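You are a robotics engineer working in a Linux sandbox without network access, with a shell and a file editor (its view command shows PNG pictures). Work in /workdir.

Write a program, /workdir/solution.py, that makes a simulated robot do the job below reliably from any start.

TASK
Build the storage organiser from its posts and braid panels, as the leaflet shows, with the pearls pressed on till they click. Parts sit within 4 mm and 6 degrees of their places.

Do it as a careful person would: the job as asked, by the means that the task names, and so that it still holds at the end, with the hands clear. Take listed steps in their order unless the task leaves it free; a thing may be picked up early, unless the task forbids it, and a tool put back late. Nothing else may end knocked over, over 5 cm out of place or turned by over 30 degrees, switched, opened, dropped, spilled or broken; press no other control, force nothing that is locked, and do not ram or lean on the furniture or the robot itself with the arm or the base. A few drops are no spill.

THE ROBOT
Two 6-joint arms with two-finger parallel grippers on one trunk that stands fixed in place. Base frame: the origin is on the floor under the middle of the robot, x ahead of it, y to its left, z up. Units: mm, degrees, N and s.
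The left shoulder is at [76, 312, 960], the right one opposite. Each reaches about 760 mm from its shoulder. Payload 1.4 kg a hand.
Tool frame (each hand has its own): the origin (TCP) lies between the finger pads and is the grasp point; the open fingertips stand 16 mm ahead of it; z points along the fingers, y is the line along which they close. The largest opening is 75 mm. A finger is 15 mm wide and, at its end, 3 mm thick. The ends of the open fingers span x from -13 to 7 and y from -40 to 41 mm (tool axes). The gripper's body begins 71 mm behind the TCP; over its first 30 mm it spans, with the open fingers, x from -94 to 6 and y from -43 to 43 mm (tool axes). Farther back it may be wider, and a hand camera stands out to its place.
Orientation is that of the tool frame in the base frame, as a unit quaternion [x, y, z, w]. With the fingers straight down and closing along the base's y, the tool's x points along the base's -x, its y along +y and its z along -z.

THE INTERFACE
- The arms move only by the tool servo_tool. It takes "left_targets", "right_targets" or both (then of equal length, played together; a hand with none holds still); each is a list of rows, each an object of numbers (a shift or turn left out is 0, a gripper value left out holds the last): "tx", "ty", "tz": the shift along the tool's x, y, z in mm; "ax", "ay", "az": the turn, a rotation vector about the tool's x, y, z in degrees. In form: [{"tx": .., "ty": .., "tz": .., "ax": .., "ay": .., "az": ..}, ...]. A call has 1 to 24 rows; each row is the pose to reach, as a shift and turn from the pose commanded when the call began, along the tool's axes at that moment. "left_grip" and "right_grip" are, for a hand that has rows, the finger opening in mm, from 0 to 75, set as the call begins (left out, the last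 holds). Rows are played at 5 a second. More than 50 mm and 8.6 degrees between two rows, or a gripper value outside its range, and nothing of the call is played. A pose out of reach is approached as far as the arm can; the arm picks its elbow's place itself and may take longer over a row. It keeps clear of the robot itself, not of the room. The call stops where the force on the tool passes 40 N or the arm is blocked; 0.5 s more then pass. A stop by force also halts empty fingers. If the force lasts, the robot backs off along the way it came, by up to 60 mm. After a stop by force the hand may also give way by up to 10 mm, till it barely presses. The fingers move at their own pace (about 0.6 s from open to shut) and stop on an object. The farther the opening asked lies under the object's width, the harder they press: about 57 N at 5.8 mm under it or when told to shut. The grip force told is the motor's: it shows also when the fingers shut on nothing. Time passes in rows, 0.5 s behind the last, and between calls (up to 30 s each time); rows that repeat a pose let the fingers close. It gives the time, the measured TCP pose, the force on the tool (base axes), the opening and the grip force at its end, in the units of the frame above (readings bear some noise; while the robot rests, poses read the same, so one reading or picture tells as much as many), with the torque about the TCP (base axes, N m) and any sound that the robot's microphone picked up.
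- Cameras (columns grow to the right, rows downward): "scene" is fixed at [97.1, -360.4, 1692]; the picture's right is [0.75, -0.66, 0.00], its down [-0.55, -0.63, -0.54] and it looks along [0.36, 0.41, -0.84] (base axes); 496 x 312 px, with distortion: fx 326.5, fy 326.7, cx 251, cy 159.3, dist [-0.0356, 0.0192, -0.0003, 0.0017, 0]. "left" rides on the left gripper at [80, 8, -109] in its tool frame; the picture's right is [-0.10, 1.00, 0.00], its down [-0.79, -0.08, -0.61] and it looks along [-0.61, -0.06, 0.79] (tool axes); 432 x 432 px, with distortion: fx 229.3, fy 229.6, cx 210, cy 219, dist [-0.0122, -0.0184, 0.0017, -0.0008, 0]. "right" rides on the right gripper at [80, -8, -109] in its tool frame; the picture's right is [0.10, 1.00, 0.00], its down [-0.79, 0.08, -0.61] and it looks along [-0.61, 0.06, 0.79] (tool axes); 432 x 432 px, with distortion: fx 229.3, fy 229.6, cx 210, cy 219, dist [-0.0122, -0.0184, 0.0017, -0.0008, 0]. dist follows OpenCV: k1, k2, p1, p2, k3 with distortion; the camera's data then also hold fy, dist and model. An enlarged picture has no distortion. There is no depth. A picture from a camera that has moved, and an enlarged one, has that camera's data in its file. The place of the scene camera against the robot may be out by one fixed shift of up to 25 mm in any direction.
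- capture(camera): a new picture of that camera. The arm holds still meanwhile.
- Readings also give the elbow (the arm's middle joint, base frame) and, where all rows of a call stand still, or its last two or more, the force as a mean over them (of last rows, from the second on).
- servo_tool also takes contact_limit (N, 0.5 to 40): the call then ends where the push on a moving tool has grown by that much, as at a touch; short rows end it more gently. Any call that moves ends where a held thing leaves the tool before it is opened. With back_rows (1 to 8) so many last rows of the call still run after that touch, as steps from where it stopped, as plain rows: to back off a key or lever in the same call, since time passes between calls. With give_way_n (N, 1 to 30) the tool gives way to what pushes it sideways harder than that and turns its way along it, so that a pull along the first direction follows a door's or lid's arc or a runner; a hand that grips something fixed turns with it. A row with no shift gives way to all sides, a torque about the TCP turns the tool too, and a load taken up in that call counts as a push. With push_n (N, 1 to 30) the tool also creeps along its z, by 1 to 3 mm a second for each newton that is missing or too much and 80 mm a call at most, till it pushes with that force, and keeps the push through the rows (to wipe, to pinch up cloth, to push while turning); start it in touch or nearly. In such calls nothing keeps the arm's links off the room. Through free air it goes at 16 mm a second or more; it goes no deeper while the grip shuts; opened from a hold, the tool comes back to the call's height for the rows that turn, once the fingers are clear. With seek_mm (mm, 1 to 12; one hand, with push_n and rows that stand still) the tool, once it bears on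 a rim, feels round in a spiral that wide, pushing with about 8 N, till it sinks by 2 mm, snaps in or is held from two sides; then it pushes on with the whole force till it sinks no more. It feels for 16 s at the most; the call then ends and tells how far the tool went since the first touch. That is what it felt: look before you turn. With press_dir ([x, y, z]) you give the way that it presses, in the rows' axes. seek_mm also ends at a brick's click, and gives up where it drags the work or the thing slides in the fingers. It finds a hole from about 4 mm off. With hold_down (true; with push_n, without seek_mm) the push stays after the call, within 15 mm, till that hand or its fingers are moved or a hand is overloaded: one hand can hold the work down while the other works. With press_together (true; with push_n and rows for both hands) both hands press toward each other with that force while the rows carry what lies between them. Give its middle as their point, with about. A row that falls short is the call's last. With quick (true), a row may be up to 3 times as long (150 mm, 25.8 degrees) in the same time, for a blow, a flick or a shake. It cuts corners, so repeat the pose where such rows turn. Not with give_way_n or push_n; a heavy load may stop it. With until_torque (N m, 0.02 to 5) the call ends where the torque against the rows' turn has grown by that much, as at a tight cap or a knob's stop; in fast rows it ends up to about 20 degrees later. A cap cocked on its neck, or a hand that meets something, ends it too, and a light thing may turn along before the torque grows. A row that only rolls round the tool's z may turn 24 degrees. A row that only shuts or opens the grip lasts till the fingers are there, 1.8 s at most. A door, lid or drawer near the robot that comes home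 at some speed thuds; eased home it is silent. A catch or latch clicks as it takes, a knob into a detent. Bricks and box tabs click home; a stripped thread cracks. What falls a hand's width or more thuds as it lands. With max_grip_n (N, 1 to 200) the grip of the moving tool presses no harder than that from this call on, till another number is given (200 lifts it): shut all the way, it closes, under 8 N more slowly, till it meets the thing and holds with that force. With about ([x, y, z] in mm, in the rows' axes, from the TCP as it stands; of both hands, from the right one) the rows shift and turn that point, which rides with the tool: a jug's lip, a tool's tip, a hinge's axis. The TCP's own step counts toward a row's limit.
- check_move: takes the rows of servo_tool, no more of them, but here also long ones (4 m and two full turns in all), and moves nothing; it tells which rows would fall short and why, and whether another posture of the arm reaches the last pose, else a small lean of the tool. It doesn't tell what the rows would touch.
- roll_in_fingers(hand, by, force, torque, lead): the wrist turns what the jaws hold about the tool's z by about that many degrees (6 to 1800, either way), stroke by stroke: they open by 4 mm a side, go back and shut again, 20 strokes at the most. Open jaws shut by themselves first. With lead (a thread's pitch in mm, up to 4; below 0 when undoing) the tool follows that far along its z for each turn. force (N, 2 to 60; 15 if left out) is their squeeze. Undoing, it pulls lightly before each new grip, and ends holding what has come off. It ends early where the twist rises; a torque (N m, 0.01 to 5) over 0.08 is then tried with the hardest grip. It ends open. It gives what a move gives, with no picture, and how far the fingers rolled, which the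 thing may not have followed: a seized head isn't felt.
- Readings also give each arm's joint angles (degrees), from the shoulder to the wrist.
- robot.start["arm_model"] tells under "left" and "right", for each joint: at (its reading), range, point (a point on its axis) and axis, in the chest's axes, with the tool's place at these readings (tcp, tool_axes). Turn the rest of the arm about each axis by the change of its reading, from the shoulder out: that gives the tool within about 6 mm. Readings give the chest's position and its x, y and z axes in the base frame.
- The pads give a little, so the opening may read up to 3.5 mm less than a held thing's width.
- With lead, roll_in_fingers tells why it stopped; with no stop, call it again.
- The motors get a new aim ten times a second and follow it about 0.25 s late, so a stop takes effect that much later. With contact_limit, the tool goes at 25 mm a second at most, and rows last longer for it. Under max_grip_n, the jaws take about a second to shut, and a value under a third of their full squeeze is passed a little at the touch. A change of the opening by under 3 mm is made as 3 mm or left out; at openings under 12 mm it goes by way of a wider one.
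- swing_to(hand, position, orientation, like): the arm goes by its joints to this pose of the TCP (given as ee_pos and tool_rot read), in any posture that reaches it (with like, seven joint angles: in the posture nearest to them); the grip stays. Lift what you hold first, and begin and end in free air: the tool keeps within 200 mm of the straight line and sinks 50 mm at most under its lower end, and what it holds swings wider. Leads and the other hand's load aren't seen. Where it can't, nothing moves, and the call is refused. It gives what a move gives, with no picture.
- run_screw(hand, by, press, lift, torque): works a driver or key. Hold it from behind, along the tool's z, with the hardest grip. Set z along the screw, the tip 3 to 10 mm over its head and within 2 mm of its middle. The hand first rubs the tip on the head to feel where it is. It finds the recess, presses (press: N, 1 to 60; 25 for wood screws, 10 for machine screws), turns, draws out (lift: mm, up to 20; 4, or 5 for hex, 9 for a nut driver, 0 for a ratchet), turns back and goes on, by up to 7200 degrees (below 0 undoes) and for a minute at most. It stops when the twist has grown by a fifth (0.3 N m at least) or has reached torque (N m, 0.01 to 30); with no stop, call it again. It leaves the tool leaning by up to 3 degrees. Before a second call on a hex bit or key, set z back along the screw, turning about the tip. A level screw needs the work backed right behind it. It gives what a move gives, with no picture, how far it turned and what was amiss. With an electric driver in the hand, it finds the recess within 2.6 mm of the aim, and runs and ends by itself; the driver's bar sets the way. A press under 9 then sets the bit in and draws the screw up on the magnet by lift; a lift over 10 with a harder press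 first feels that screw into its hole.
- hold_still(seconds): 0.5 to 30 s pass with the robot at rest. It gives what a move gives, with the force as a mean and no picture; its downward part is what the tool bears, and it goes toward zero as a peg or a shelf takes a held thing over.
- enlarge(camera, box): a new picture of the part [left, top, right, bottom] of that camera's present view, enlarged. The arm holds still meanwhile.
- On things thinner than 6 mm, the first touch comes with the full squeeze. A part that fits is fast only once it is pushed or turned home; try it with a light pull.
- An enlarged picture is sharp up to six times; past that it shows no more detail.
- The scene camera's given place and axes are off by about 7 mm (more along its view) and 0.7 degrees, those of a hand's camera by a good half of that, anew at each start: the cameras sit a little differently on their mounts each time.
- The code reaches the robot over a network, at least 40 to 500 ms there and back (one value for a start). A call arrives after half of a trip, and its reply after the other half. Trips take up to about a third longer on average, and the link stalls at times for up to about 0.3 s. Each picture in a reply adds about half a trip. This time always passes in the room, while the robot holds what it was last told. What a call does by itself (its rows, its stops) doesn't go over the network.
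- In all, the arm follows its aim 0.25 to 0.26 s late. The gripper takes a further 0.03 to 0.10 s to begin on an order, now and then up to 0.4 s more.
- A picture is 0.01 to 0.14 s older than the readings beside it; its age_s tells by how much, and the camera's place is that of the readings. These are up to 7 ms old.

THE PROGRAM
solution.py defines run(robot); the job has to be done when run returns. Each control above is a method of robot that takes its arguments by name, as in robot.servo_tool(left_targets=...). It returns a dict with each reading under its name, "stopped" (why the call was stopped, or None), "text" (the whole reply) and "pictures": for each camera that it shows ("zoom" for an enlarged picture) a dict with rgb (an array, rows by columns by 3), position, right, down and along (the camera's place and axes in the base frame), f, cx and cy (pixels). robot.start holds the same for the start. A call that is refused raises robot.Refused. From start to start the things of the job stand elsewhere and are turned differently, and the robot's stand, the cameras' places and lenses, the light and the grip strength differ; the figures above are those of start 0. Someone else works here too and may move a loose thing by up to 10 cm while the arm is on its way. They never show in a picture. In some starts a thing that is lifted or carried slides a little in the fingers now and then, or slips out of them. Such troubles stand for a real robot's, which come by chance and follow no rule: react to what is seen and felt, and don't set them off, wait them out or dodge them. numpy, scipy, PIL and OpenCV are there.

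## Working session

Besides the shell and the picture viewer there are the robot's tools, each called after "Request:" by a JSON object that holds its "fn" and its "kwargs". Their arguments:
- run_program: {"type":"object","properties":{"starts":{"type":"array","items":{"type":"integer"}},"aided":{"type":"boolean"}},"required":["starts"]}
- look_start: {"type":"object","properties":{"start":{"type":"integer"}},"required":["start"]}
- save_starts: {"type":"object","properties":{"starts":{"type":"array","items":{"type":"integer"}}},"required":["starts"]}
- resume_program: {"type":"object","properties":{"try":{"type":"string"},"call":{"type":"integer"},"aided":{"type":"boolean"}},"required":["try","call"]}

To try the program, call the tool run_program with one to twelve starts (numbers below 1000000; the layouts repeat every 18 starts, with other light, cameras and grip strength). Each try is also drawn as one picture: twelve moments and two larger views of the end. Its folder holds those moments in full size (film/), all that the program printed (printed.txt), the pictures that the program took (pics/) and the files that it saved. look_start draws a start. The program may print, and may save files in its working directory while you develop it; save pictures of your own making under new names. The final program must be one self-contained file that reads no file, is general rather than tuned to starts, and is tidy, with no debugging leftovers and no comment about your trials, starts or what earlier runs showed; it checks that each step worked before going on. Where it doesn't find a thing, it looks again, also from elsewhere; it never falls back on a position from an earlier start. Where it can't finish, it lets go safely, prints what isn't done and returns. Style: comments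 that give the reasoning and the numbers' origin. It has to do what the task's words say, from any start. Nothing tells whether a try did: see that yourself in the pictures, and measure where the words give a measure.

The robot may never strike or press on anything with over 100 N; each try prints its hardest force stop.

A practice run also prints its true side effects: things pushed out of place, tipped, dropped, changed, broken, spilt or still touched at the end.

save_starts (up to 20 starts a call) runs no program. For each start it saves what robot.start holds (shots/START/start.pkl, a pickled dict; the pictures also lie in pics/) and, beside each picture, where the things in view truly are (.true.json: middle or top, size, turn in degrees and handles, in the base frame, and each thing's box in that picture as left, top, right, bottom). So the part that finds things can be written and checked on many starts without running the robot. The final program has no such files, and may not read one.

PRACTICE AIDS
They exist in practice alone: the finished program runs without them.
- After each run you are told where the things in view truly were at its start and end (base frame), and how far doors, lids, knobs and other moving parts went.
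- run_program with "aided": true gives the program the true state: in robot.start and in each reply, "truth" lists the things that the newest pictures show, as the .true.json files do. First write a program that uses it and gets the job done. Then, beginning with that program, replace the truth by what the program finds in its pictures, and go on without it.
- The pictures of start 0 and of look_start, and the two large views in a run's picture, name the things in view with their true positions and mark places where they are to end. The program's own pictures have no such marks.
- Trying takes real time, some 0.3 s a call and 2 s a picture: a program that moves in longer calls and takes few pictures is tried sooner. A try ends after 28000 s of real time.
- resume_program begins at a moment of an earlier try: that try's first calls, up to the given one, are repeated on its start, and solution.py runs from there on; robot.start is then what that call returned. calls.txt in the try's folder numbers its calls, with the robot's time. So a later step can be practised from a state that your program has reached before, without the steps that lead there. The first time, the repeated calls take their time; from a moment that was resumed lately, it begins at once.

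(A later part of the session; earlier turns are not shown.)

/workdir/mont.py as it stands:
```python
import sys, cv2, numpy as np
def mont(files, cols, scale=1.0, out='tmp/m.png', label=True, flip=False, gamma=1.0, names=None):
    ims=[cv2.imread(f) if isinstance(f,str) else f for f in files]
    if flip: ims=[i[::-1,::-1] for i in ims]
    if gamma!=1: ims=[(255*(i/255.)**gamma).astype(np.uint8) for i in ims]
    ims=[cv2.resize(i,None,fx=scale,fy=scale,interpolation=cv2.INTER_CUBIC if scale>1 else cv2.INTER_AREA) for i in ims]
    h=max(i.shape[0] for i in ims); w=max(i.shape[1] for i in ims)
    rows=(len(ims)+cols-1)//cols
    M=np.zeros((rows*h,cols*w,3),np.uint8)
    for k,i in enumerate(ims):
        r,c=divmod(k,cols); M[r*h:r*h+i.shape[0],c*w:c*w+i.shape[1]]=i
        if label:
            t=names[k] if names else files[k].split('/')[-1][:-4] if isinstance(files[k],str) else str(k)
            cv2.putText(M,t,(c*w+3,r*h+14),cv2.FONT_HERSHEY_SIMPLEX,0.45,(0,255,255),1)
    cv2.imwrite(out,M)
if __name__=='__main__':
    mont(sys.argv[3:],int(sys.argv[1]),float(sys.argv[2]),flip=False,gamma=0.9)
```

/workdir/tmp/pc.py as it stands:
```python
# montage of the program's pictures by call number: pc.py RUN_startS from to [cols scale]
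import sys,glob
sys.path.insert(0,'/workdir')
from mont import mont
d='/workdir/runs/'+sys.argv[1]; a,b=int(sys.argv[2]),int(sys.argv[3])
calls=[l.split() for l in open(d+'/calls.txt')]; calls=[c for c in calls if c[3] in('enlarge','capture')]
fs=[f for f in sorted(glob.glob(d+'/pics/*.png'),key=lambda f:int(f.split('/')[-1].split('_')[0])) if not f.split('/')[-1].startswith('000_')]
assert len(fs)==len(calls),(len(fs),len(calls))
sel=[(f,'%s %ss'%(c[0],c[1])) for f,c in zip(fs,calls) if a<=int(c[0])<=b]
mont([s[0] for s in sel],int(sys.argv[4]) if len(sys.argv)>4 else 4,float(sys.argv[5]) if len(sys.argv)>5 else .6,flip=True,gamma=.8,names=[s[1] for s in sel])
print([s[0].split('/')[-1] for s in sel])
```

Request:
{"fn": "run_program", "kwargs": {"starts": [117,120,107,108,109,110,111,113,114,115]}}

```text
start 117: the program ran to its end; ended at 1469 s after 672 calls; force stops 0; side effects: none; picture: runs/047_start117/film.png
truly, at the start (base frame, mm): organiser base middle [449.0, -53.0, 757.0], turned -91.0 degrees; corner post middle [407.0, 229.0, 792.0], turned -48.0 degrees; corner post middle [369.0, 288.0, 792.0], turned -105.0 degrees; dark post middle [429.0, 339.0, 788.0], turned -56.0 degrees; dark post middle [603.0, 248.0, 779.0], turned -151.0 degrees; corner post middle [274.0, 203.0, 792.0], turned 161.0 degrees; corner post middle [406.0, 148.0, 792.0], turned 6.0 degrees; braid panel middle [525.0, -265.0, 780.0], turned -91.0 degrees; braid panel middle [458.0, -389.0, 780.0], turned -91.0 degrees; braid panel middle [395.0, -263.0, 780.0], turned -91.0 degrees; braid panel middle [328.0, -386.0, 780.0], turned -91.0 degrees; braid panel middle [393.0, -387.0, 780.0], turned -91.0 degrees; braid panel middle [460.0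, -264.0, 780.0], turned -91.0 degrees; handle divider middle [523.0, -390.0, 803.0], turned -91.0 degrees; pearl finial middle [294.0, 72.0, 761.0], turned 9.0 degrees; pearl finial middle [280.0, 313.0, 761.0], turned -134.0 degrees
truly, at the end (base frame, mm): organiser base middle [364.0, -19.0, 757.0], turned -91.0 degrees; corner post middle [312.0, -118.0, 796.0], turned 179.0 degrees; corner post middle [316.0, 82.0, 796.0], turned 89.0 degrees; dark post middle [414.0, -20.0, 792.0], turned -91.0 degrees; dark post middle [314.0, -18.0, 792.0], turned 179.0 degrees; corner post middle [412.0, -120.0, 796.0], turned 179.0 degrees; corner post middle [416.0, 80.0, 796.0], turned -1.0 degrees; braid panel middle [313.0, -67.0, 796.0], turned -91.0 degrees; braid panel middle [315.0, 32.0, 796.0], turned -91.0 degrees; braid panel middle [413.0, -70.0, 796.0], turned -91.0 degrees; braid panel middle [415.0, 30.0, 796.0], turned 89.0 degrees; braid panel middle [366.0, 81.0, 796.0], turned -1.0 degrees; braid panel middle [362.0, -119.0, 796.0], turned 178.0 degrees; handle divider middle [364.0, -19.0, 819.0], turned -1.0 degrees; pearl finial middle [316.0, 82.0, 846.0], turned -67.0 degrees; pearl finial middle [312.0, -118.0, 846.0], turned -45.0 degrees
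all parts are fitted

start 120: the program ran to its end; ended at 828 s after 453 calls; force stops 0; side effects: none; picture: runs/047_start120/film.png
truly, at the start (base frame, mm): organiser base middle [500.0, 50.0, 757.0], turned -90.0 degrees; corner post middle [448.0, 244.0, 792.0], turned 61.0 degrees; corner post middle [662.0, 355.0, 783.0], turned -102.0 degrees; dark post middle [318.0, 127.0, 788.0], turned -78.0 degrees; dark post middle [582.0, 450.0, 788.0], turned -173.0 degrees; corner post middle [437.0, 348.0, 792.0], turned 12.0 degrees; corner post middle [425.0, 430.0, 792.0], turned -178.0 degrees; braid panel middle [580.0, -160.0, 780.0], turned -90.0 degrees; braid panel middle [515.0, -285.0, 780.0], turned -90.0 degrees; braid panel middle [450.0, -160.0, 780.0], turned -90.0 degrees; braid panel middle [385.0, -285.0, 780.0], turned -90.0 degrees; braid panel middle [450.0, -285.0, 780.0], turned -90.0 degrees; braid panel middle [515.0, -160.0, 780.0], turned -90.0 degrees; handle divider middle [580.0, -285.0, 803.0], turned -90.0 degrees; pearl finial middle [372.0, 370.0, 761.0], turned -35.0 degrees; pearl finial middle [371.0, 158.0, 761.0], turned 80.0 degrees
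truly, at the end (base frame, mm): organiser base middle [370.0, 30.0, 757.0], turned -87.0 degrees; corner post middle [415.0, 132.0, 796.0], turned 1.0 degrees; corner post middle [424.0, -68.0, 796.0], turned -177.0 degrees; dark post middle [320.0, 27.0, 792.0], turned -87.0 degrees; dark post middle [420.0, 32.0, 792.0], turned -178.0 degrees; corner post middle [315.0, 128.0, 796.0], turned -88.0 degrees; corner post middle [324.0, -72.0, 796.0], turned -178.0 degrees; braid panel middle [317.0, 77.0, 796.0], turned -88.0 degrees; braid panel middle [552.0, -285.0, 768.0], turned -90.0 degrees; braid panel middle [421.0, -18.0, 796.0], turned -87.0 degrees; braid panel middle [417.0, 81.0, 796.0], turned -88.0 degrees; braid panel middle [450.0, -285.0, 780.0], turned -90.0 degrees; braid panel middle [515.0, -160.0, 780.0], turned -90.0 degrees; handle divider middle [583.0, -285.0, 803.0], turned -90.0 degrees; pearl finial middle [415.0, 409.0, 764.0], turned -148.0 degrees; pearl finial middle [501.0, 458.0, 764.0], turned 31.0 degrees
stopped: no grasp takes the next part on
not in place: red panel, green panel, green panel, divider, pearl, pearl, pearl, pearl

start 107: the program ran to its end; ended at 1305 s after 726 calls; force stops 0; side effects: none; picture: runs/047_start107/film.png
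truly, at the start (base frame, mm): organiser base middle [500.0, 50.0, 757.0], turned -90.0 degrees; corner post middle [661.0, 290.0, 783.0], turned -12.0 degrees; corner post middle [385.0, 157.0, 792.0], turned -143.0 degrees; dark post middle [379.0, 265.0, 788.0], turned 38.0 degrees; dark post middle [321.0, 362.0, 788.0], turned 12.0 degrees; corner post middle [494.0, 411.0, 792.0], turned -138.0 degrees; corner post middle [316.0, 314.0, 792.0], turned -137.0 degrees; braid panel middle [580.0, -160.0, 780.0], turned -90.0 degrees; braid panel middle [515.0, -285.0, 780.0], turned -90.0 degrees; braid panel middle [450.0, -160.0, 780.0], turned -90.0 degrees; braid panel middle [385.0, -285.0, 780.0], turned -90.0 degrees; braid panel middle [450.0, -285.0, 780.0], turned -90.0 degrees; braid panel middle [515.0, -160.0, 780.0], turned -90.0 degrees; handle divider middle [580.0, -285.0, 803.0], turned -90.0 degrees; pearl finial middle [567.0, 448.0, 761.0], turned 57.0 degrees; pearl finial middle [457.0, 240.0, 761.0], turned -32.0 degrees
truly, at the end (base frame, mm): organiser base middle [368.0, 29.0, 757.0], turned -89.0 degrees; corner post middle [420.0, -70.0, 796.0], turned -88.0 degrees; corner post middle [416.0, 130.0, 796.0], turned 91.0 degrees; dark post middle [318.0, 27.0, 792.0], turned 1.0 degrees; dark post middle [418.0, 30.0, 792.0], turned -178.0 degrees; corner post middle [321.0, -72.0, 796.0], turned 91.0 degrees; corner post middle [316.0, 127.0, 796.0], turned 91.0 degrees; braid panel middle [319.0, -23.0, 796.0], turned -89.0 degrees; braid panel middle [317.0, 76.0, 796.0], turned -89.0 degrees; braid panel middle [419.0, -21.0, 796.0], turned -88.0 degrees; braid panel middle [416.0, 79.0, 796.0], turned -89.0 degrees;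 braid panel middle [366.0, 128.0, 796.0], turned -179.0 degrees; braid panel middle [370.0, -72.0, 796.0], turned -179.0 degrees; handle divider middle [369.0, 28.0, 819.0], turned 2.0 degrees; pearl finial middle [321.0, -72.0, 846.0], turned 58.0 degrees; pearl finial middle [316.0, 127.0, 846.0], turned -58.0 degrees
all parts are fitted

start 108: the program ran to its end; ended at 1507 s after 806 calls; force stops 1, the hardest at 40 N; side effects: none; picture: runs/047_start108/film.png
truly, at the start (base frame, mm): organiser base middle [500.0, 0.0, 757.0], turned -90.0 degrees; corner post middle [550.0, 411.0, 792.0], turned 36.0 degrees; corner post middle [649.0, 318.0, 783.0], turned -103.0 degrees; dark post middle [426.0, 285.0, 788.0], turned -13.0 degrees; dark post middle [504.0, 392.0, 788.0], turned -25.0 degrees; corner post middle [331.0, 265.0, 792.0], turned 146.0 degrees; corner post middle [611.0, 387.0, 792.0], turned 40.0 degrees; braid panel middle [580.0, -210.0, 780.0], turned -90.0 degrees; braid panel middle [515.0, -335.0, 780.0], turned -90.0 degrees; braid panel middle [450.0, -210.0, 780.0], turned -90.0 degrees; braid panel middle [385.0, -335.0, 780.0], turned -90.0 degrees; braid panel middle [450.0, -335.0, 780.0], turned -90.0 degrees; braid panel middle [515.0, -210.0, 780.0], turned -90.0 degrees; handle divider middle [580.0, -335.0, 803.0], turned -90.0 degrees; pearl finial middle [441.0, 429.0, 761.0], turned 15.0 degrees; pearl finial middle [501.0, 347.0, 761.0], turned 123.0 degrees
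truly, at the end (base frame, mm): organiser base middle [368.0, 19.0, 757.0], turned -91.0 degrees; corner post middle [316.0, -80.0, 796.0], turned -91.0 degrees; corner post middle [417.0, -83.0, 796.0], turned 179.0 degrees; dark post middle [418.0, 17.0, 792.0], turned -91.0 degrees; dark post middle [318.0, 20.0, 792.0], turned -92.0 degrees; corner post middle [321.0, 120.0, 796.0], turned -2.0 degrees; corner post middle [421.0, 118.0, 796.0], turned -1.0 degrees; braid panel middle [317.0, -30.0, 796.0], turned -92.0 degrees; braid panel middle [319.0, 69.0, 796.0], turned -92.0 degrees; braid panel middle [417.0, -33.0, 796.0], turned -91.0 degrees; braid panel middle [419.0, 67.0, 796.0], turned -92.0 degrees; braid panel middle [371.0, 118.0, 796.0], turned 179.0 degrees; braid panel middle [366.0, -81.0, 796.0], turned 179.0 degrees; handle divider middle [368.0, 18.0, 819.0], turned -1.0 degrees; pearl finial middle [421.0, 118.0, 846.0], turned 127.0 degrees; pearl finial middle [321.0, 120.0, 846.0], turned 0.0 degrees
all parts are fitted

start 109: the program ran to its end; ended at 1373 s after 707 calls; force stops 0; side effects: none; picture: runs/047_start109/film.png
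truly, at the start (base frame, mm): organiser base middle [500.0, 100.0, 757.0], turned -90.0 degrees; corner post middle [635.0, 345.0, 783.0], turned 62.0 degrees; corner post middle [329.0, 387.0, 792.0], turned -51.0 degrees; dark post middle [660.0, 395.0, 779.0], turned 23.0 degrees; dark post middle [369.0, 255.0, 788.0], turned -157.0 degrees; corner post middle [395.0, 417.0, 792.0], turned -24.0 degrees; corner post middle [355.0, 477.0, 792.0], turned 177.0 degrees; braid panel middle [580.0, -110.0, 780.0], turned -90.0 degrees; braid panel middle [515.0, -235.0, 780.0], turned -90.0 degrees; braid panel middle [450.0, -110.0, 780.0], turned -90.0 degrees; braid panel middle [385.0, -235.0, 780.0], turned -90.0 degrees; braid panel middle [450.0, -235.0, 780.0], turned -90.0 degrees; braid panel middle [515.0, -110.0, 780.0], turned -90.0 degrees; handle divider middle [580.0, -235.0, 803.0], turned -90.0 degrees; pearl finial middle [317.0, 319.0, 761.0], turned 75.0 degrees; pearl finial middle [657.0, 439.0, 752.0], turned 155.0 degrees
truly, at the end (base frame, mm): organiser base middle [362.0, 79.0, 757.0], turned -88.0 degrees; corner post middle [416.0, -19.0, 796.0], turned 3.0 degrees; corner post middle [308.0, 178.0, 796.0], turned -178.0 degrees; dark post middle [312.0, 77.0, 792.0], turned 2.0 degrees; dark post middle [411.0, 81.0, 792.0], turned -178.0 degrees; corner post middle [408.0, 181.0, 796.0], turned -87.0 degrees; corner post middle [316.0, -22.0, 796.0], turned 93.0 degrees; braid panel middle [314.0, 28.0, 796.0], turned -88.0 degrees; braid panel middle [310.0, 126.0, 796.0], turned -88.0 degrees; braid panel middle [413.0, 31.0, 796.0], turned -88.0 degrees; braid panel middle [410.0, 130.0, 796.0], turned -88.0 degrees;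 braid panel middle [357.0, 179.0, 796.0], turned -178.0 degrees; braid panel middle [366.0, -21.0, 796.0], turned -178.0 degrees; handle divider middle [362.0, 79.0, 819.0], turned 3.0 degrees; pearl finial middle [416.0, -19.0, 846.0], turned 37.0 degrees; pearl finial middle [316.0, -22.0, 846.0], turned -177.0 degrees
all parts are fitted

start 110: the program ran to its end; ended at 1892 s after 921 calls; force stops 4, the hardest at 40 N; side effects: none; picture: runs/047_start110/film.png
truly, at the start (base frame, mm): organiser base middle [550.0, 0.0, 757.0], turned -90.0 degrees; corner post middle [495.0, 336.0, 792.0], turned -43.0 degrees; corner post middle [598.0, 406.0, 792.0], turned -11.0 degrees; dark post middle [489.0, 159.0, 788.0], turned -137.0 degrees; dark post middle [392.0, 205.0, 788.0], turned -178.0 degrees; corner post middle [474.0, 235.0, 792.0], turned -45.0 degrees; corner post middle [353.0, 165.0, 792.0], turned -109.0 degrees; braid panel middle [630.0, -210.0, 780.0], turned -90.0 degrees; braid panel middle [565.0, -335.0, 780.0], turned -90.0 degrees; braid panel middle [500.0, -210.0, 780.0], turned -90.0 degrees; braid panel middle [435.0, -335.0, 780.0], turned -90.0 degrees; braid panel middle [500.0, -335.0, 780.0], turned -90.0 degrees; braid panel middle [565.0, -210.0, 780.0], turned -90.0 degrees; handle divider middle [630.0, -335.0, 803.0], turned -90.0 degrees; pearl finial middle [358.0, 303.0, 761.0], turned -14.0 degrees; pearl finial middle [400.0, 289.0, 761.0], turned 8.0 degrees
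truly, at the end (base frame, mm): organiser base middle [419.0, -1.0, 757.0], turned -88.0 degrees; corner post middle [372.0, -102.0, 796.0], turned -88.0 degrees; corner post middle [465.0, 101.0, 796.0], turned -88.0 degrees; dark post middle [368.0, -2.0, 792.0], turned 92.0 degrees; dark post middle [468.0, 1.0, 792.0], turned -178.0 degrees; corner post middle [365.0, 98.0, 796.0], turned -88.0 degrees; corner post middle [472.0, -99.0, 796.0], turned -88.0 degrees; braid panel middle [370.0, -52.0, 796.0], turned -89.0 degrees; braid panel middle [367.0, 47.0, 796.0], turned -89.0 degrees; braid panel middle [470.0, -48.0, 796.0], turned -88.0 degrees; braid panel middle [466.0, 52.0, 796.0], turned -89.0 degrees; braid panel middle [415.0, 99.0, 796.0], turned -178.0 degrees; braid panel middle [421.0, -101.0, 796.0], turned -178.0 degrees; handle divider middle [417.0, 0.0, 819.0], turned 3.0 degrees; pearl finial middle [364.0, 206.0, 761.0], turned -9.0 degrees; pearl finial middle [365.0, 98.0, 846.0], turned -23.0 degrees
stopped: no grasp takes the next part on
not in place: pearl

start 111: the program ran to its end; ended at 1295 s after 677 calls; force stops 0; side effects: none; picture: runs/047_start111/film.png
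truly, at the start (base frame, mm): organiser base middle [550.0, 100.0, 757.0], turned -90.0 degrees; corner post middle [699.0, 406.0, 783.0], turned -164.0 degrees; corner post middle [542.0, 481.0, 792.0], turned 158.0 degrees; dark post middle [378.0, 310.0, 788.0], turned -105.0 degrees; dark post middle [454.0, 321.0, 788.0], turned -81.0 degrees; corner post middle [405.0, 503.0, 792.0], turned -71.0 degrees; corner post middle [505.0, 359.0, 792.0], turned 12.0 degrees; braid panel middle [630.0, -110.0, 780.0], turned -90.0 degrees; braid panel middle [565.0, -235.0, 780.0], turned -90.0 degrees; braid panel middle [500.0, -110.0, 780.0], turned -90.0 degrees; braid panel middle [435.0, -235.0, 780.0], turned -90.0 degrees; braid panel middle [500.0, -235.0, 780.0], turned -90.0 degrees; braid panel middle [565.0, -110.0, 780.0], turned -90.0 degrees; handle divider middle [630.0, -235.0, 803.0], turned -90.0 degrees; pearl finial middle [412.0, 456.0, 761.0], turned 152.0 degrees; pearl finial middle [465.0, 485.0, 761.0], turned -100.0 degrees
truly, at the end (base frame, mm): organiser base middle [416.0, 75.0, 757.0], turned -89.0 degrees; corner post middle [467.0, -24.0, 796.0], turned -179.0 degrees; corner post middle [464.0, 176.0, 796.0], turned 91.0 degrees; dark post middle [466.0, 76.0, 792.0], turned -178.0 degrees; dark post middle [366.0, 74.0, 792.0], turned -89.0 degrees; corner post middle [364.0, 175.0, 796.0], turned -89.0 degrees; corner post middle [367.0, -25.0, 796.0], turned 1.0 degrees; braid panel middle [366.0, 24.0, 796.0], turned -89.0 degrees; braid panel middle [366.0, 124.0, 796.0], turned -89.0 degrees; braid panel middle [465.0, 125.0, 796.0], turned -89.0 degrees; braid panel middle [467.0, 26.0, 796.0], turned -89.0 degrees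; braid panel middle [414.0, 175.0, 796.0], turned -179.0 degrees; braid panel middle [417.0, -25.0, 796.0], turned -179.0 degrees; handle divider middle [415.0, 75.0, 819.0], turned 0.0 degrees; pearl finial middle [364.0, 175.0, 846.0], turned 1.0 degrees; pearl finial middle [464.0, 176.0, 846.0], turned 129.0 degrees
all parts are fitted

start 113: the program ran to its end; ended at 1486 s after 724 calls; force stops 0; side effects: none; picture: runs/047_start113/film.png
truly, at the start (base frame, mm): organiser base middle [501.0, 96.0, 757.0], turned -91.0 degrees; corner post middle [504.0, 480.0, 792.0], turned -71.0 degrees; corner post middle [452.0, 491.0, 792.0], turned 157.0 degrees; dark post middle [374.0, 196.0, 788.0], turned -47.0 degrees; dark post middle [397.0, 322.0, 788.0], turned -132.0 degrees; corner post middle [355.0, 461.0, 792.0], turned -41.0 degrees; corner post middle [330.0, 199.0, 792.0], turned -152.0 degrees; braid panel middle [579.0, -115.0, 780.0], turned -91.0 degrees; braid panel middle [512.0, -239.0, 780.0], turned -91.0 degrees; braid panel middle [449.0, -114.0, 780.0], turned -91.0 degrees; braid panel middle [382.0, -238.0, 780.0], turned -91.0 degrees; braid panel middle [447.0, -239.0, 780.0], turned -91.0 degrees; braid panel middle [514.0, -114.0, 780.0], turned -91.0 degrees; handle divider middle [577.0, -240.0, 803.0], turned -91.0 degrees; pearl finial middle [566.0, 490.0, 761.0], turned -86.0 degrees; pearl finial middle [657.0, 480.0, 752.0], turned 146.0 degrees
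truly, at the end (base frame, mm): organiser base middle [363.0, 74.0, 757.0], turned -90.0 degrees; corner post middle [414.0, -26.0, 796.0], turned -88.0 degrees; corner post middle [412.0, 174.0, 796.0], turned 91.0 degrees; dark post middle [313.0, 73.0, 792.0], turned -90.0 degrees; dark post middle [413.0, 74.0, 792.0], turned -180.0 degrees; corner post middle [312.0, 174.0, 796.0], turned 179.0 degrees; corner post middle [314.0, -27.0, 796.0], turned -180.0 degrees; braid panel middle [313.0, 23.0, 796.0], turned -90.0 degrees; braid panel middle [312.0, 122.0, 796.0], turned -89.0 degrees; braid panel middle [413.0, 24.0, 796.0], turned -89.0 degrees; braid panel middle [413.0, 123.0, 796.0], turned -89.0 degrees; braid panel middle [364.0, -26.0, 796.0], turned 180.0 degrees; braid panel middle [362.0, 174.0, 796.0], turned -179.0 degrees; handle divider middle [362.0, 73.0, 819.0], turned 1.0 degrees; pearl finial middle [314.0, -27.0, 846.0], turned 29.0 degrees; pearl finial middle [414.0, -26.0, 846.0], turned -156.0 degrees
all parts are fitted

start 114: the program ran to its end; ended at 1300 s after 695 calls; force stops 0; side effects: none; picture: runs/047_start114/film.png
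truly, at the start (base frame, mm): organiser base middle [550.0, 50.0, 757.0], turned -90.0 degrees; corner post middle [468.0, 302.0, 792.0], turned 130.0 degrees; corner post middle [379.0, 415.0, 792.0], turned -33.0 degrees; dark post middle [490.0, 206.0, 788.0], turned 12.0 degrees; dark post middle [590.0, 443.0, 788.0], turned -85.0 degrees; corner post middle [679.0, 304.0, 783.0], turned 10.0 degrees; corner post middle [360.0, 262.0, 792.0], turned 86.0 degrees; braid panel middle [630.0, -160.0, 780.0], turned -90.0 degrees; braid panel middle [565.0, -285.0, 780.0], turned -90.0 degrees; braid panel middle [500.0, -160.0, 780.0], turned -90.0 degrees; braid panel middle [435.0, -285.0, 780.0], turned -90.0 degrees; braid panel middle [500.0, -285.0, 780.0], turned -90.0 degrees; braid panel middle [565.0, -160.0, 780.0], turned -90.0 degrees; handle divider middle [630.0, -285.0, 803.0], turned -90.0 degrees; pearl finial middle [349.0, 182.0, 761.0], turned -17.0 degrees; pearl finial middle [426.0, 317.0, 761.0], turned 95.0 degrees
truly, at the end (base frame, mm): organiser base middle [414.0, 42.0, 757.0], turned -90.0 degrees; corner post middle [464.0, 143.0, 796.0], turned 90.0 degrees; corner post middle [364.0, -58.0, 796.0], turned -90.0 degrees; dark post middle [463.0, 42.0, 792.0], turned 1.0 degrees; dark post middle [363.0, 42.0, 792.0], turned -90.0 degrees; corner post middle [464.0, -57.0, 796.0], turned 1.0 degrees; corner post middle [364.0, 142.0, 796.0], turned 90.0 degrees; braid panel middle [363.0, -8.0, 796.0], turned -90.0 degrees; braid panel middle [363.0, 92.0, 796.0], turned -91.0 degrees; braid panel middle [463.0, -8.0, 796.0], turned -90.0 degrees; braid panel middle [463.0, 91.0, 796.0], turned -90.0 degrees; braid panel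 middle [414.0, 143.0, 796.0], turned -180.0 degrees; braid panel middle [414.0, -58.0, 796.0], turned 180.0 degrees; handle divider middle [413.0, 42.0, 819.0], turned 0.0 degrees; pearl finial middle [364.0, -58.0, 846.0], turned -90.0 degrees; pearl finial middle [364.0, 142.0, 846.0], turned 3.0 degrees
all parts are fitted

start 115: the program ran to its end; ended at 1561 s after 760 calls; force stops 0; side effects: none; picture: runs/047_start115/film.png
truly, at the start (base frame, mm): organiser base middle [400.0, -50.0, 757.0], turned -90.0 degrees; corner post middle [340.0, 109.0, 792.0], turned 13.0 degrees; corner post middle [573.0, 341.0, 751.0], turned 111.0 degrees; dark post middle [318.0, 178.0, 788.0], turned 119.0 degrees; dark post middle [411.0, 338.0, 788.0], turned -4.0 degrees; corner post middle [565.0, 239.0, 783.0], turned 129.0 degrees; corner post middle [246.0, 226.0, 792.0], turned -122.0 degrees; braid panel middle [480.0, -260.0, 780.0], turned -90.0 degrees; braid panel middle [415.0, -385.0, 780.0], turned -90.0 degrees; braid panel middle [350.0, -260.0, 780.0], turned -90.0 degrees; braid panel middle [285.0, -385.0, 780.0], turned -90.0 degrees; braid panel middle [350.0, -385.0, 780.0], turned -90.0 degrees; braid panel middle [415.0, -260.0, 780.0], turned -90.0 degrees; handle divider middle [480.0, -385.0, 803.0], turned -90.0 degrees; pearl finial middle [514.0, 191.0, 761.0], turned -7.0 degrees; pearl finial middle [277.0, 306.0, 761.0], turned -117.0 degrees
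truly, at the end (base frame, mm): organiser base middle [400.0, -49.0, 757.0], turned -90.0 degrees; corner post middle [351.0, 51.0, 796.0], turned 0.0 degrees; corner post middle [449.0, -149.0, 796.0], turned 91.0 degrees; dark post middle [450.0, -49.0, 792.0], turned 90.0 degrees; dark post middle [350.0, -49.0, 792.0], turned 0.0 degrees; corner post middle [451.0, 51.0, 796.0], turned 89.0 degrees; corner post middle [349.0, -149.0, 796.0], turned -90.0 degrees; braid panel middle [349.0, -98.0, 796.0], turned -90.0 degrees; braid panel middle [350.0, 1.0, 796.0], turned 90.0 degrees; braid panel middle [449.0, -99.0, 796.0], turned -90.0 degrees; braid panel middle [450.0, 0.0, 796.0], turned 91.0 degrees; braid panel middle [400.0, 51.0, 796.0], turned -1.0 degrees; braid panel middle [399.0, -149.0, 796.0], turned 179.0 degrees; handle divider middle [400.0, -49.0, 819.0], turned 0.0 degrees; pearl finial middle [451.0, 51.0, 846.0], turned -30.0 degrees; pearl finial middle [349.0, -149.0, 846.0], turned 36.0 degrees
all parts are fitted
```

```bash
cd /workdir; cmp solution.py tmp/plain_047.py && echo same; python3 tmp/pc.py 047_start110 690 921 10 0.36 > /dev/null; cp tmp/m.png tmp/m110.png; grep -n "MOST_MOVES" solution.py; for s in 117 120 107 108 109 110 111 113 114 115; do stat -c '%y %n' runs/047_start$s/calls.txt | cut -c12-19,36-; done; stat -c '%y' runs/047_start117/solution.py
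```

```text
same
1716:MOST_SETBACKS, MOST_MOVES = 20, 8    # in all, and of one part, before the job is given up
2546:        if move[0] == np.inf or move[-1].moves > MOST_MOVES:
2605:        if best == np.inf or arm.held.moves > MOST_MOVES:
00:00:00 runs/047_start117/calls.txt
00:00:00 runs/047_start120/calls.txt
00:00:00 runs/047_start107/calls.txt
00:00:00 runs/047_start108/calls.txt
00:00:00 runs/047_start109/calls.txt
00:00:00 runs/047_start110/calls.txt
00:00:00 runs/047_start111/calls.txt
00:00:00 runs/047_start113/calls.txt
00:00:00 runs/047_start114/calls.txt
00:00:00 runs/047_start115/calls.txt
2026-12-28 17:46:03.652715549 +0000
```

View /workdir/tmp/m110.png

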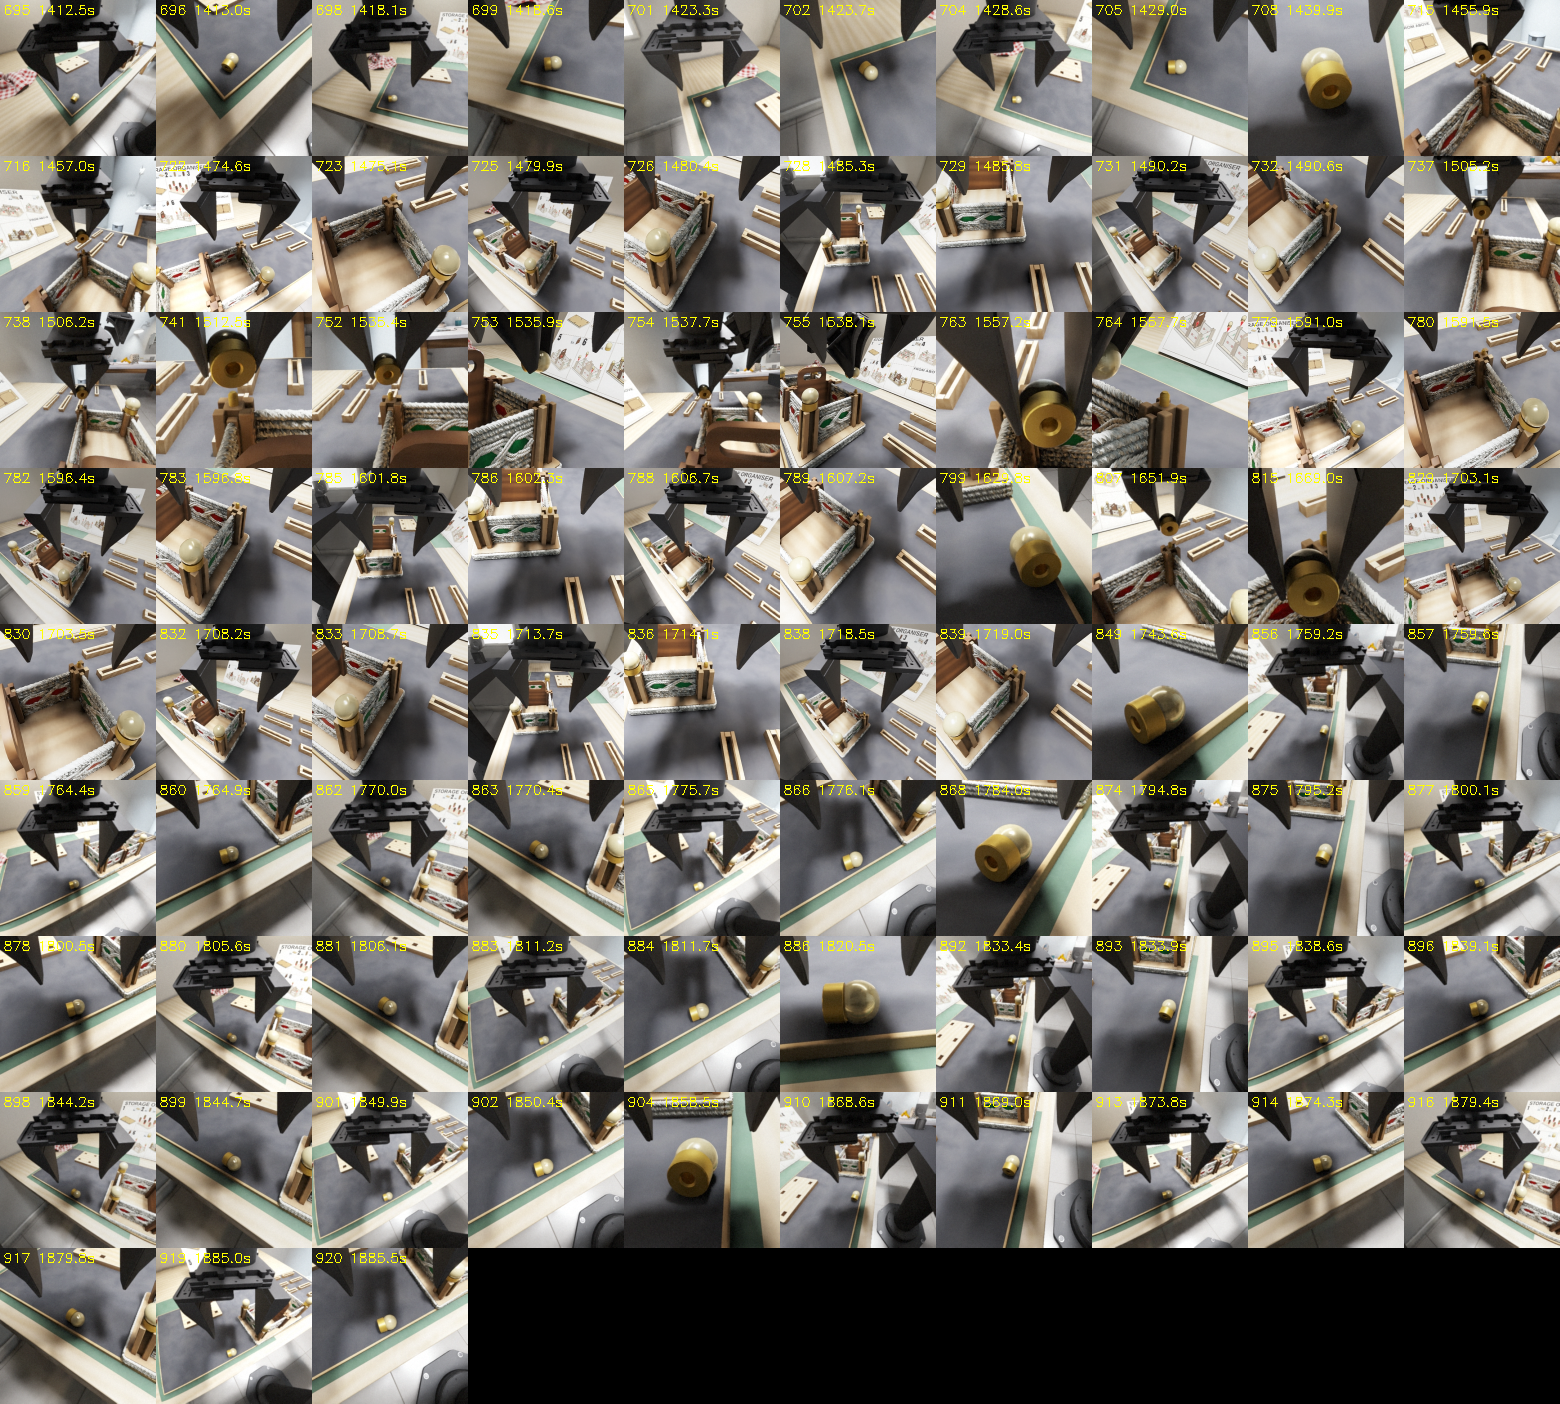

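```bash
cd /workdir; python3 - <<'E'
import cv2,glob,numpy as np
T=[]
for s in (117,107,108,109,111,113,114,115):
    fs=sorted(glob.glob('runs/047_start%d/pics/*.png'%s),key=lambda f:int(f.split('/')[-1].split('_')[0]))
    im=cv2.resize(cv2.imread(fs[-1])[::-1,::-1].copy(),(380,380)); cv2.putText(im,str(s),(4,18),0,.6,(0,255,255),2); T.append(im)
cv2.imwrite('tmp/ends.png',np.vstack([np.hstack(T[:4]),np.hstack(T[4:])]))
E
python3 tmp/pc.py 047_start120 385 453 8 0.42 >/dev/null; cp tmp/m.png tmp/m120.png
```

```text
(no output)
```

View /workdir/tmp/ends.png

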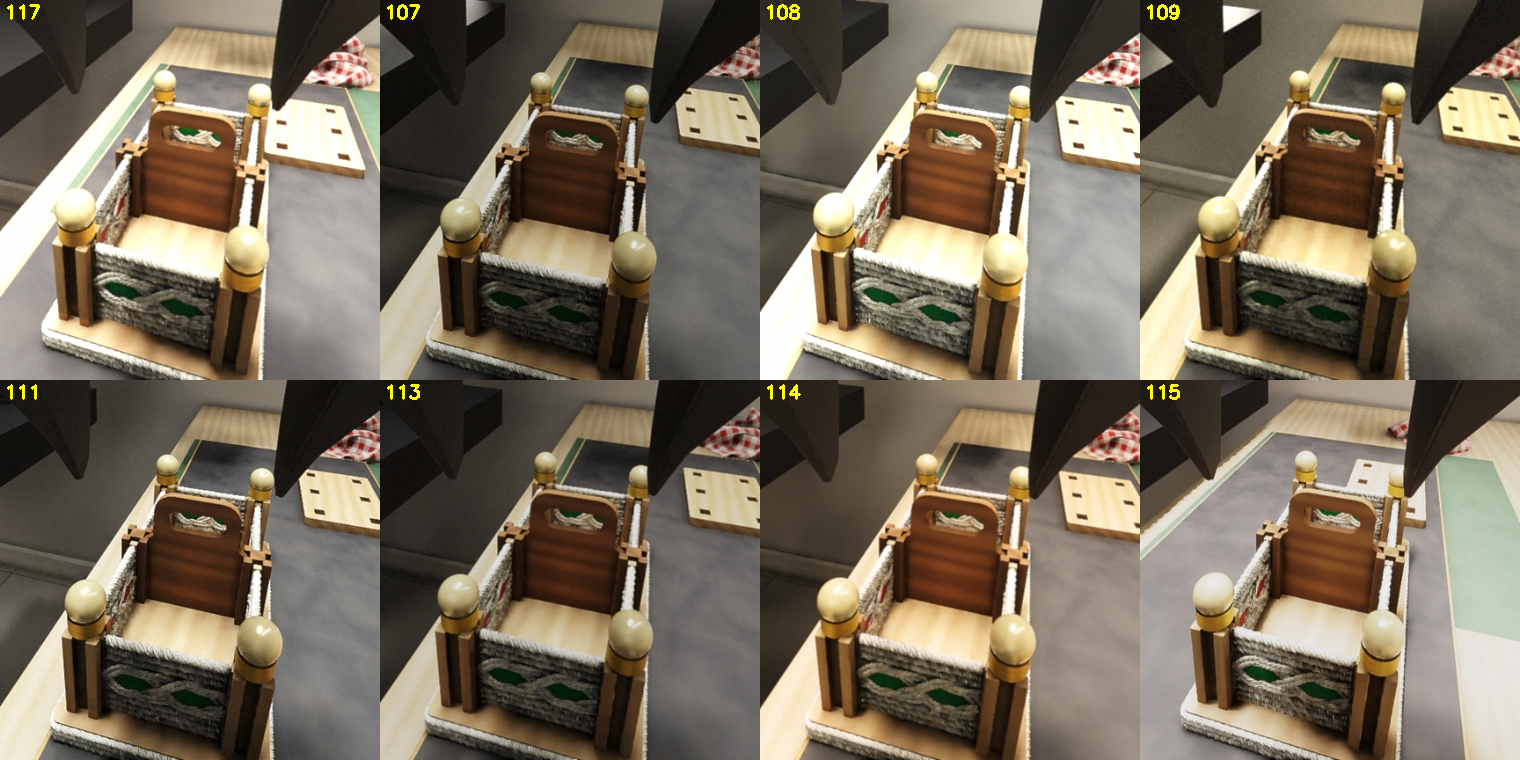

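View /workdir/tmp/m120.png

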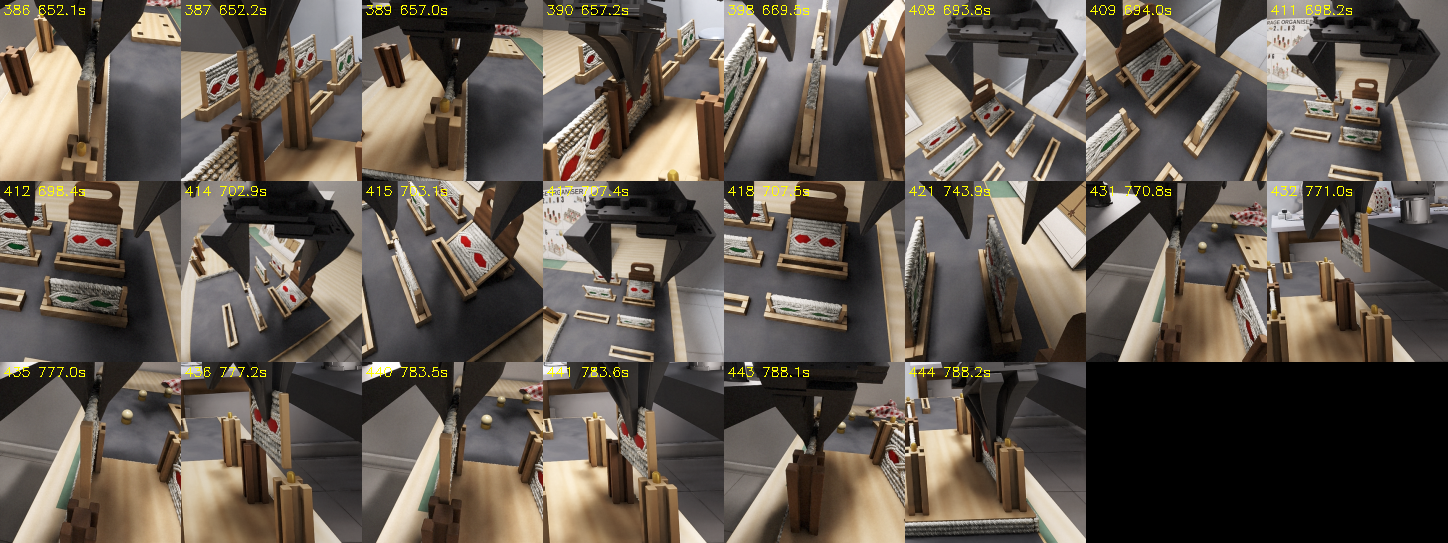

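Request:
{"fn": "save_starts", "kwargs": {"starts": [0]}}

```text
shots/0: start.pkl, pics/000_scene.true.json, pics/000_right.true.json, pics/000_left.true.json
```

Request:
{"fn": "run_program", "kwargs": {"starts": [116,118]}}

```text
start 116: the program ran to its end; ended at 1125 s after 656 calls; force stops 0; side effects: none; picture: runs/049_start116/film.png
truly, at the start (base frame, mm): organiser base middle [500.0, 50.0, 757.0], turned -90.0 degrees; corner post middle [451.0, 444.0, 792.0], turned -8.0 degrees; corner post middle [400.0, 387.0, 792.0], turned 95.0 degrees; dark post middle [531.0, 416.0, 788.0], turned -155.0 degrees; dark post middle [409.0, 244.0, 788.0], turned 170.0 degrees; corner post middle [597.0, 453.0, 792.0], turned 90.0 degrees; corner post middle [326.0, 151.0, 792.0], turned -96.0 degrees; braid panel middle [580.0, -160.0, 780.0], turned -90.0 degrees; braid panel middle [515.0, -285.0, 780.0], turned -90.0 degrees; braid panel middle [450.0, -160.0, 780.0], turned -90.0 degrees; braid panel middle [385.0, -285.0, 780.0], turned -90.0 degrees; braid panel middle [450.0, -285.0, 780.0], turned -90.0 degrees; braid panel middle [515.0, -160.0, 780.0], turned -90.0 degrees; handle divider middle [580.0, -285.0, 803.0], turned -90.0 degrees; pearl finial middle [396.0, 105.0, 761.0], turned -52.0 degrees; pearl finial middle [342.0, 336.0, 761.0], turned 119.0 degrees
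truly, at the end (base frame, mm): organiser base middle [370.0, 24.0, 757.0], turned -88.0 degrees; corner post middle [323.0, -77.0, 796.0], turned -178.0 degrees; corner post middle [318.0, 123.0, 796.0], turned 2.0 degrees; dark post middle [320.0, 22.0, 792.0], turned -179.0 degrees; dark post middle [420.0, 25.0, 792.0], turned -178.0 degrees; corner post middle [423.0, -75.0, 796.0], turned 91.0 degrees; corner post middle [417.0, 125.0, 796.0], turned -87.0 degrees; braid panel middle [321.0, -27.0, 796.0], turned -88.0 degrees; braid panel middle [319.0, 72.0, 796.0], turned -89.0 degrees; braid panel middle [421.0, -25.0, 796.0], turned -88.0 degrees; braid panel middle [418.0, 74.0, 796.0], turned -89.0 degrees; braid panel middle [368.0, 124.0, 796.0], turned -179.0 degrees; braid panel middle [373.0, -76.0, 796.0], turned -179.0 degrees; handle divider middle [370.0, 23.0, 819.0], turned 2.0 degrees; pearl finial middle [318.0, 123.0, 846.0], turned -119.0 degrees; pearl finial middle [323.0, -77.0, 846.0], turned -26.0 degrees
all parts are fitted

start 118: the program ran to its end; ended at 1579 s after 866 calls; force stops 0; side effects: none; picture: runs/049_start118/film.png
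truly, at the start (base frame, mm): organiser base middle [450.0, -50.0, 757.0], turned -90.0 degrees; corner post middle [360.0, 225.0, 792.0], turned 103.0 degrees; corner post middle [584.0, 263.0, 783.0], turned 73.0 degrees; dark post middle [508.0, 334.0, 788.0], turned 102.0 degrees; dark post middle [323.0, 326.0, 788.0], turned 103.0 degrees; corner post middle [417.0, 359.0, 792.0], turned -85.0 degrees; corner post middle [262.0, 218.0, 792.0], turned 28.0 degrees; braid panel middle [530.0, -260.0, 780.0], turned -90.0 degrees; braid panel middle [465.0, -385.0, 780.0], turned -90.0 degrees; braid panel middle [400.0, -260.0, 780.0], turned -90.0 degrees; braid panel middle [335.0, -385.0, 780.0], turned -90.0 degrees; braid panel middle [400.0, -385.0, 780.0], turned -90.0 degrees; braid panel middle [465.0, -260.0, 780.0], turned -90.0 degrees; handle divider middle [530.0, -385.0, 803.0], turned -90.0 degrees; pearl finial middle [309.0, -1.0, 761.0], turned -131.0 degrees; pearl finial middle [262.0, 159.0, 761.0], turned -165.0 degrees
truly, at the end (base frame, mm): organiser base middle [370.0, -16.0, 757.0], turned -90.0 degrees; corner post middle [320.0, -116.0, 796.0], turned 0.0 degrees; corner post middle [420.0, 84.0, 796.0], turned 2.0 degrees; dark post middle [320.0, -16.0, 792.0], turned 90.0 degrees; dark post middle [420.0, -16.0, 792.0], turned -90.0 degrees; corner post middle [320.0, 84.0, 796.0], turned 179.0 degrees; corner post middle [420.0, -116.0, 796.0], turned 0.0 degrees; braid panel middle [320.0, -66.0, 796.0], turned -90.0 degrees; braid panel middle [320.0, 33.0, 796.0], turned 89.0 degrees; braid panel middle [420.0, -67.0, 796.0], turned -90.0 degrees; braid panel middle [419.0, 33.0, 796.0], turned 90.0 degrees; braid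 panel middle [369.0, 83.0, 796.0], turned 1.0 degrees; braid panel middle [370.0, -116.0, 796.0], turned 180.0 degrees; handle divider middle [370.0, -17.0, 819.0], turned 0.0 degrees; pearl finial middle [420.0, -116.0, 846.0], turned 31.0 degrees; pearl finial middle [320.0, -116.0, 846.0], turned -95.0 degrees
stopped: no grasp takes the next part on
not in place: pearl
```

```bash
cd /workdir; cmp solution.py tmp/plain_047.py && echo same; timeout 20 python3 tmp/pc.py 049_start118 680 866 10 0.34 >/dev/null; python3 - <<'E'
import cv2,glob,numpy as np
m=cv2.imread('tmp/m.png')
fs=sorted(glob.glob('runs/049_start116/pics/*.png'),key=lambda f:int(f.split('/')[-1].split('_')[0]))
im=cv2.resize(cv2.imread(fs[-1])[::-1,::-1].copy(),(300,300)); cv2.putText(im,'116',(4,18),0,.6,(0,255,255),2)
row=np.zeros((300,m.shape[1],3),np.uint8); row[:,:300]=im
cv2.imwrite('tmp/last.png',np.vstack([m,row]))
E
```

```text
same
```

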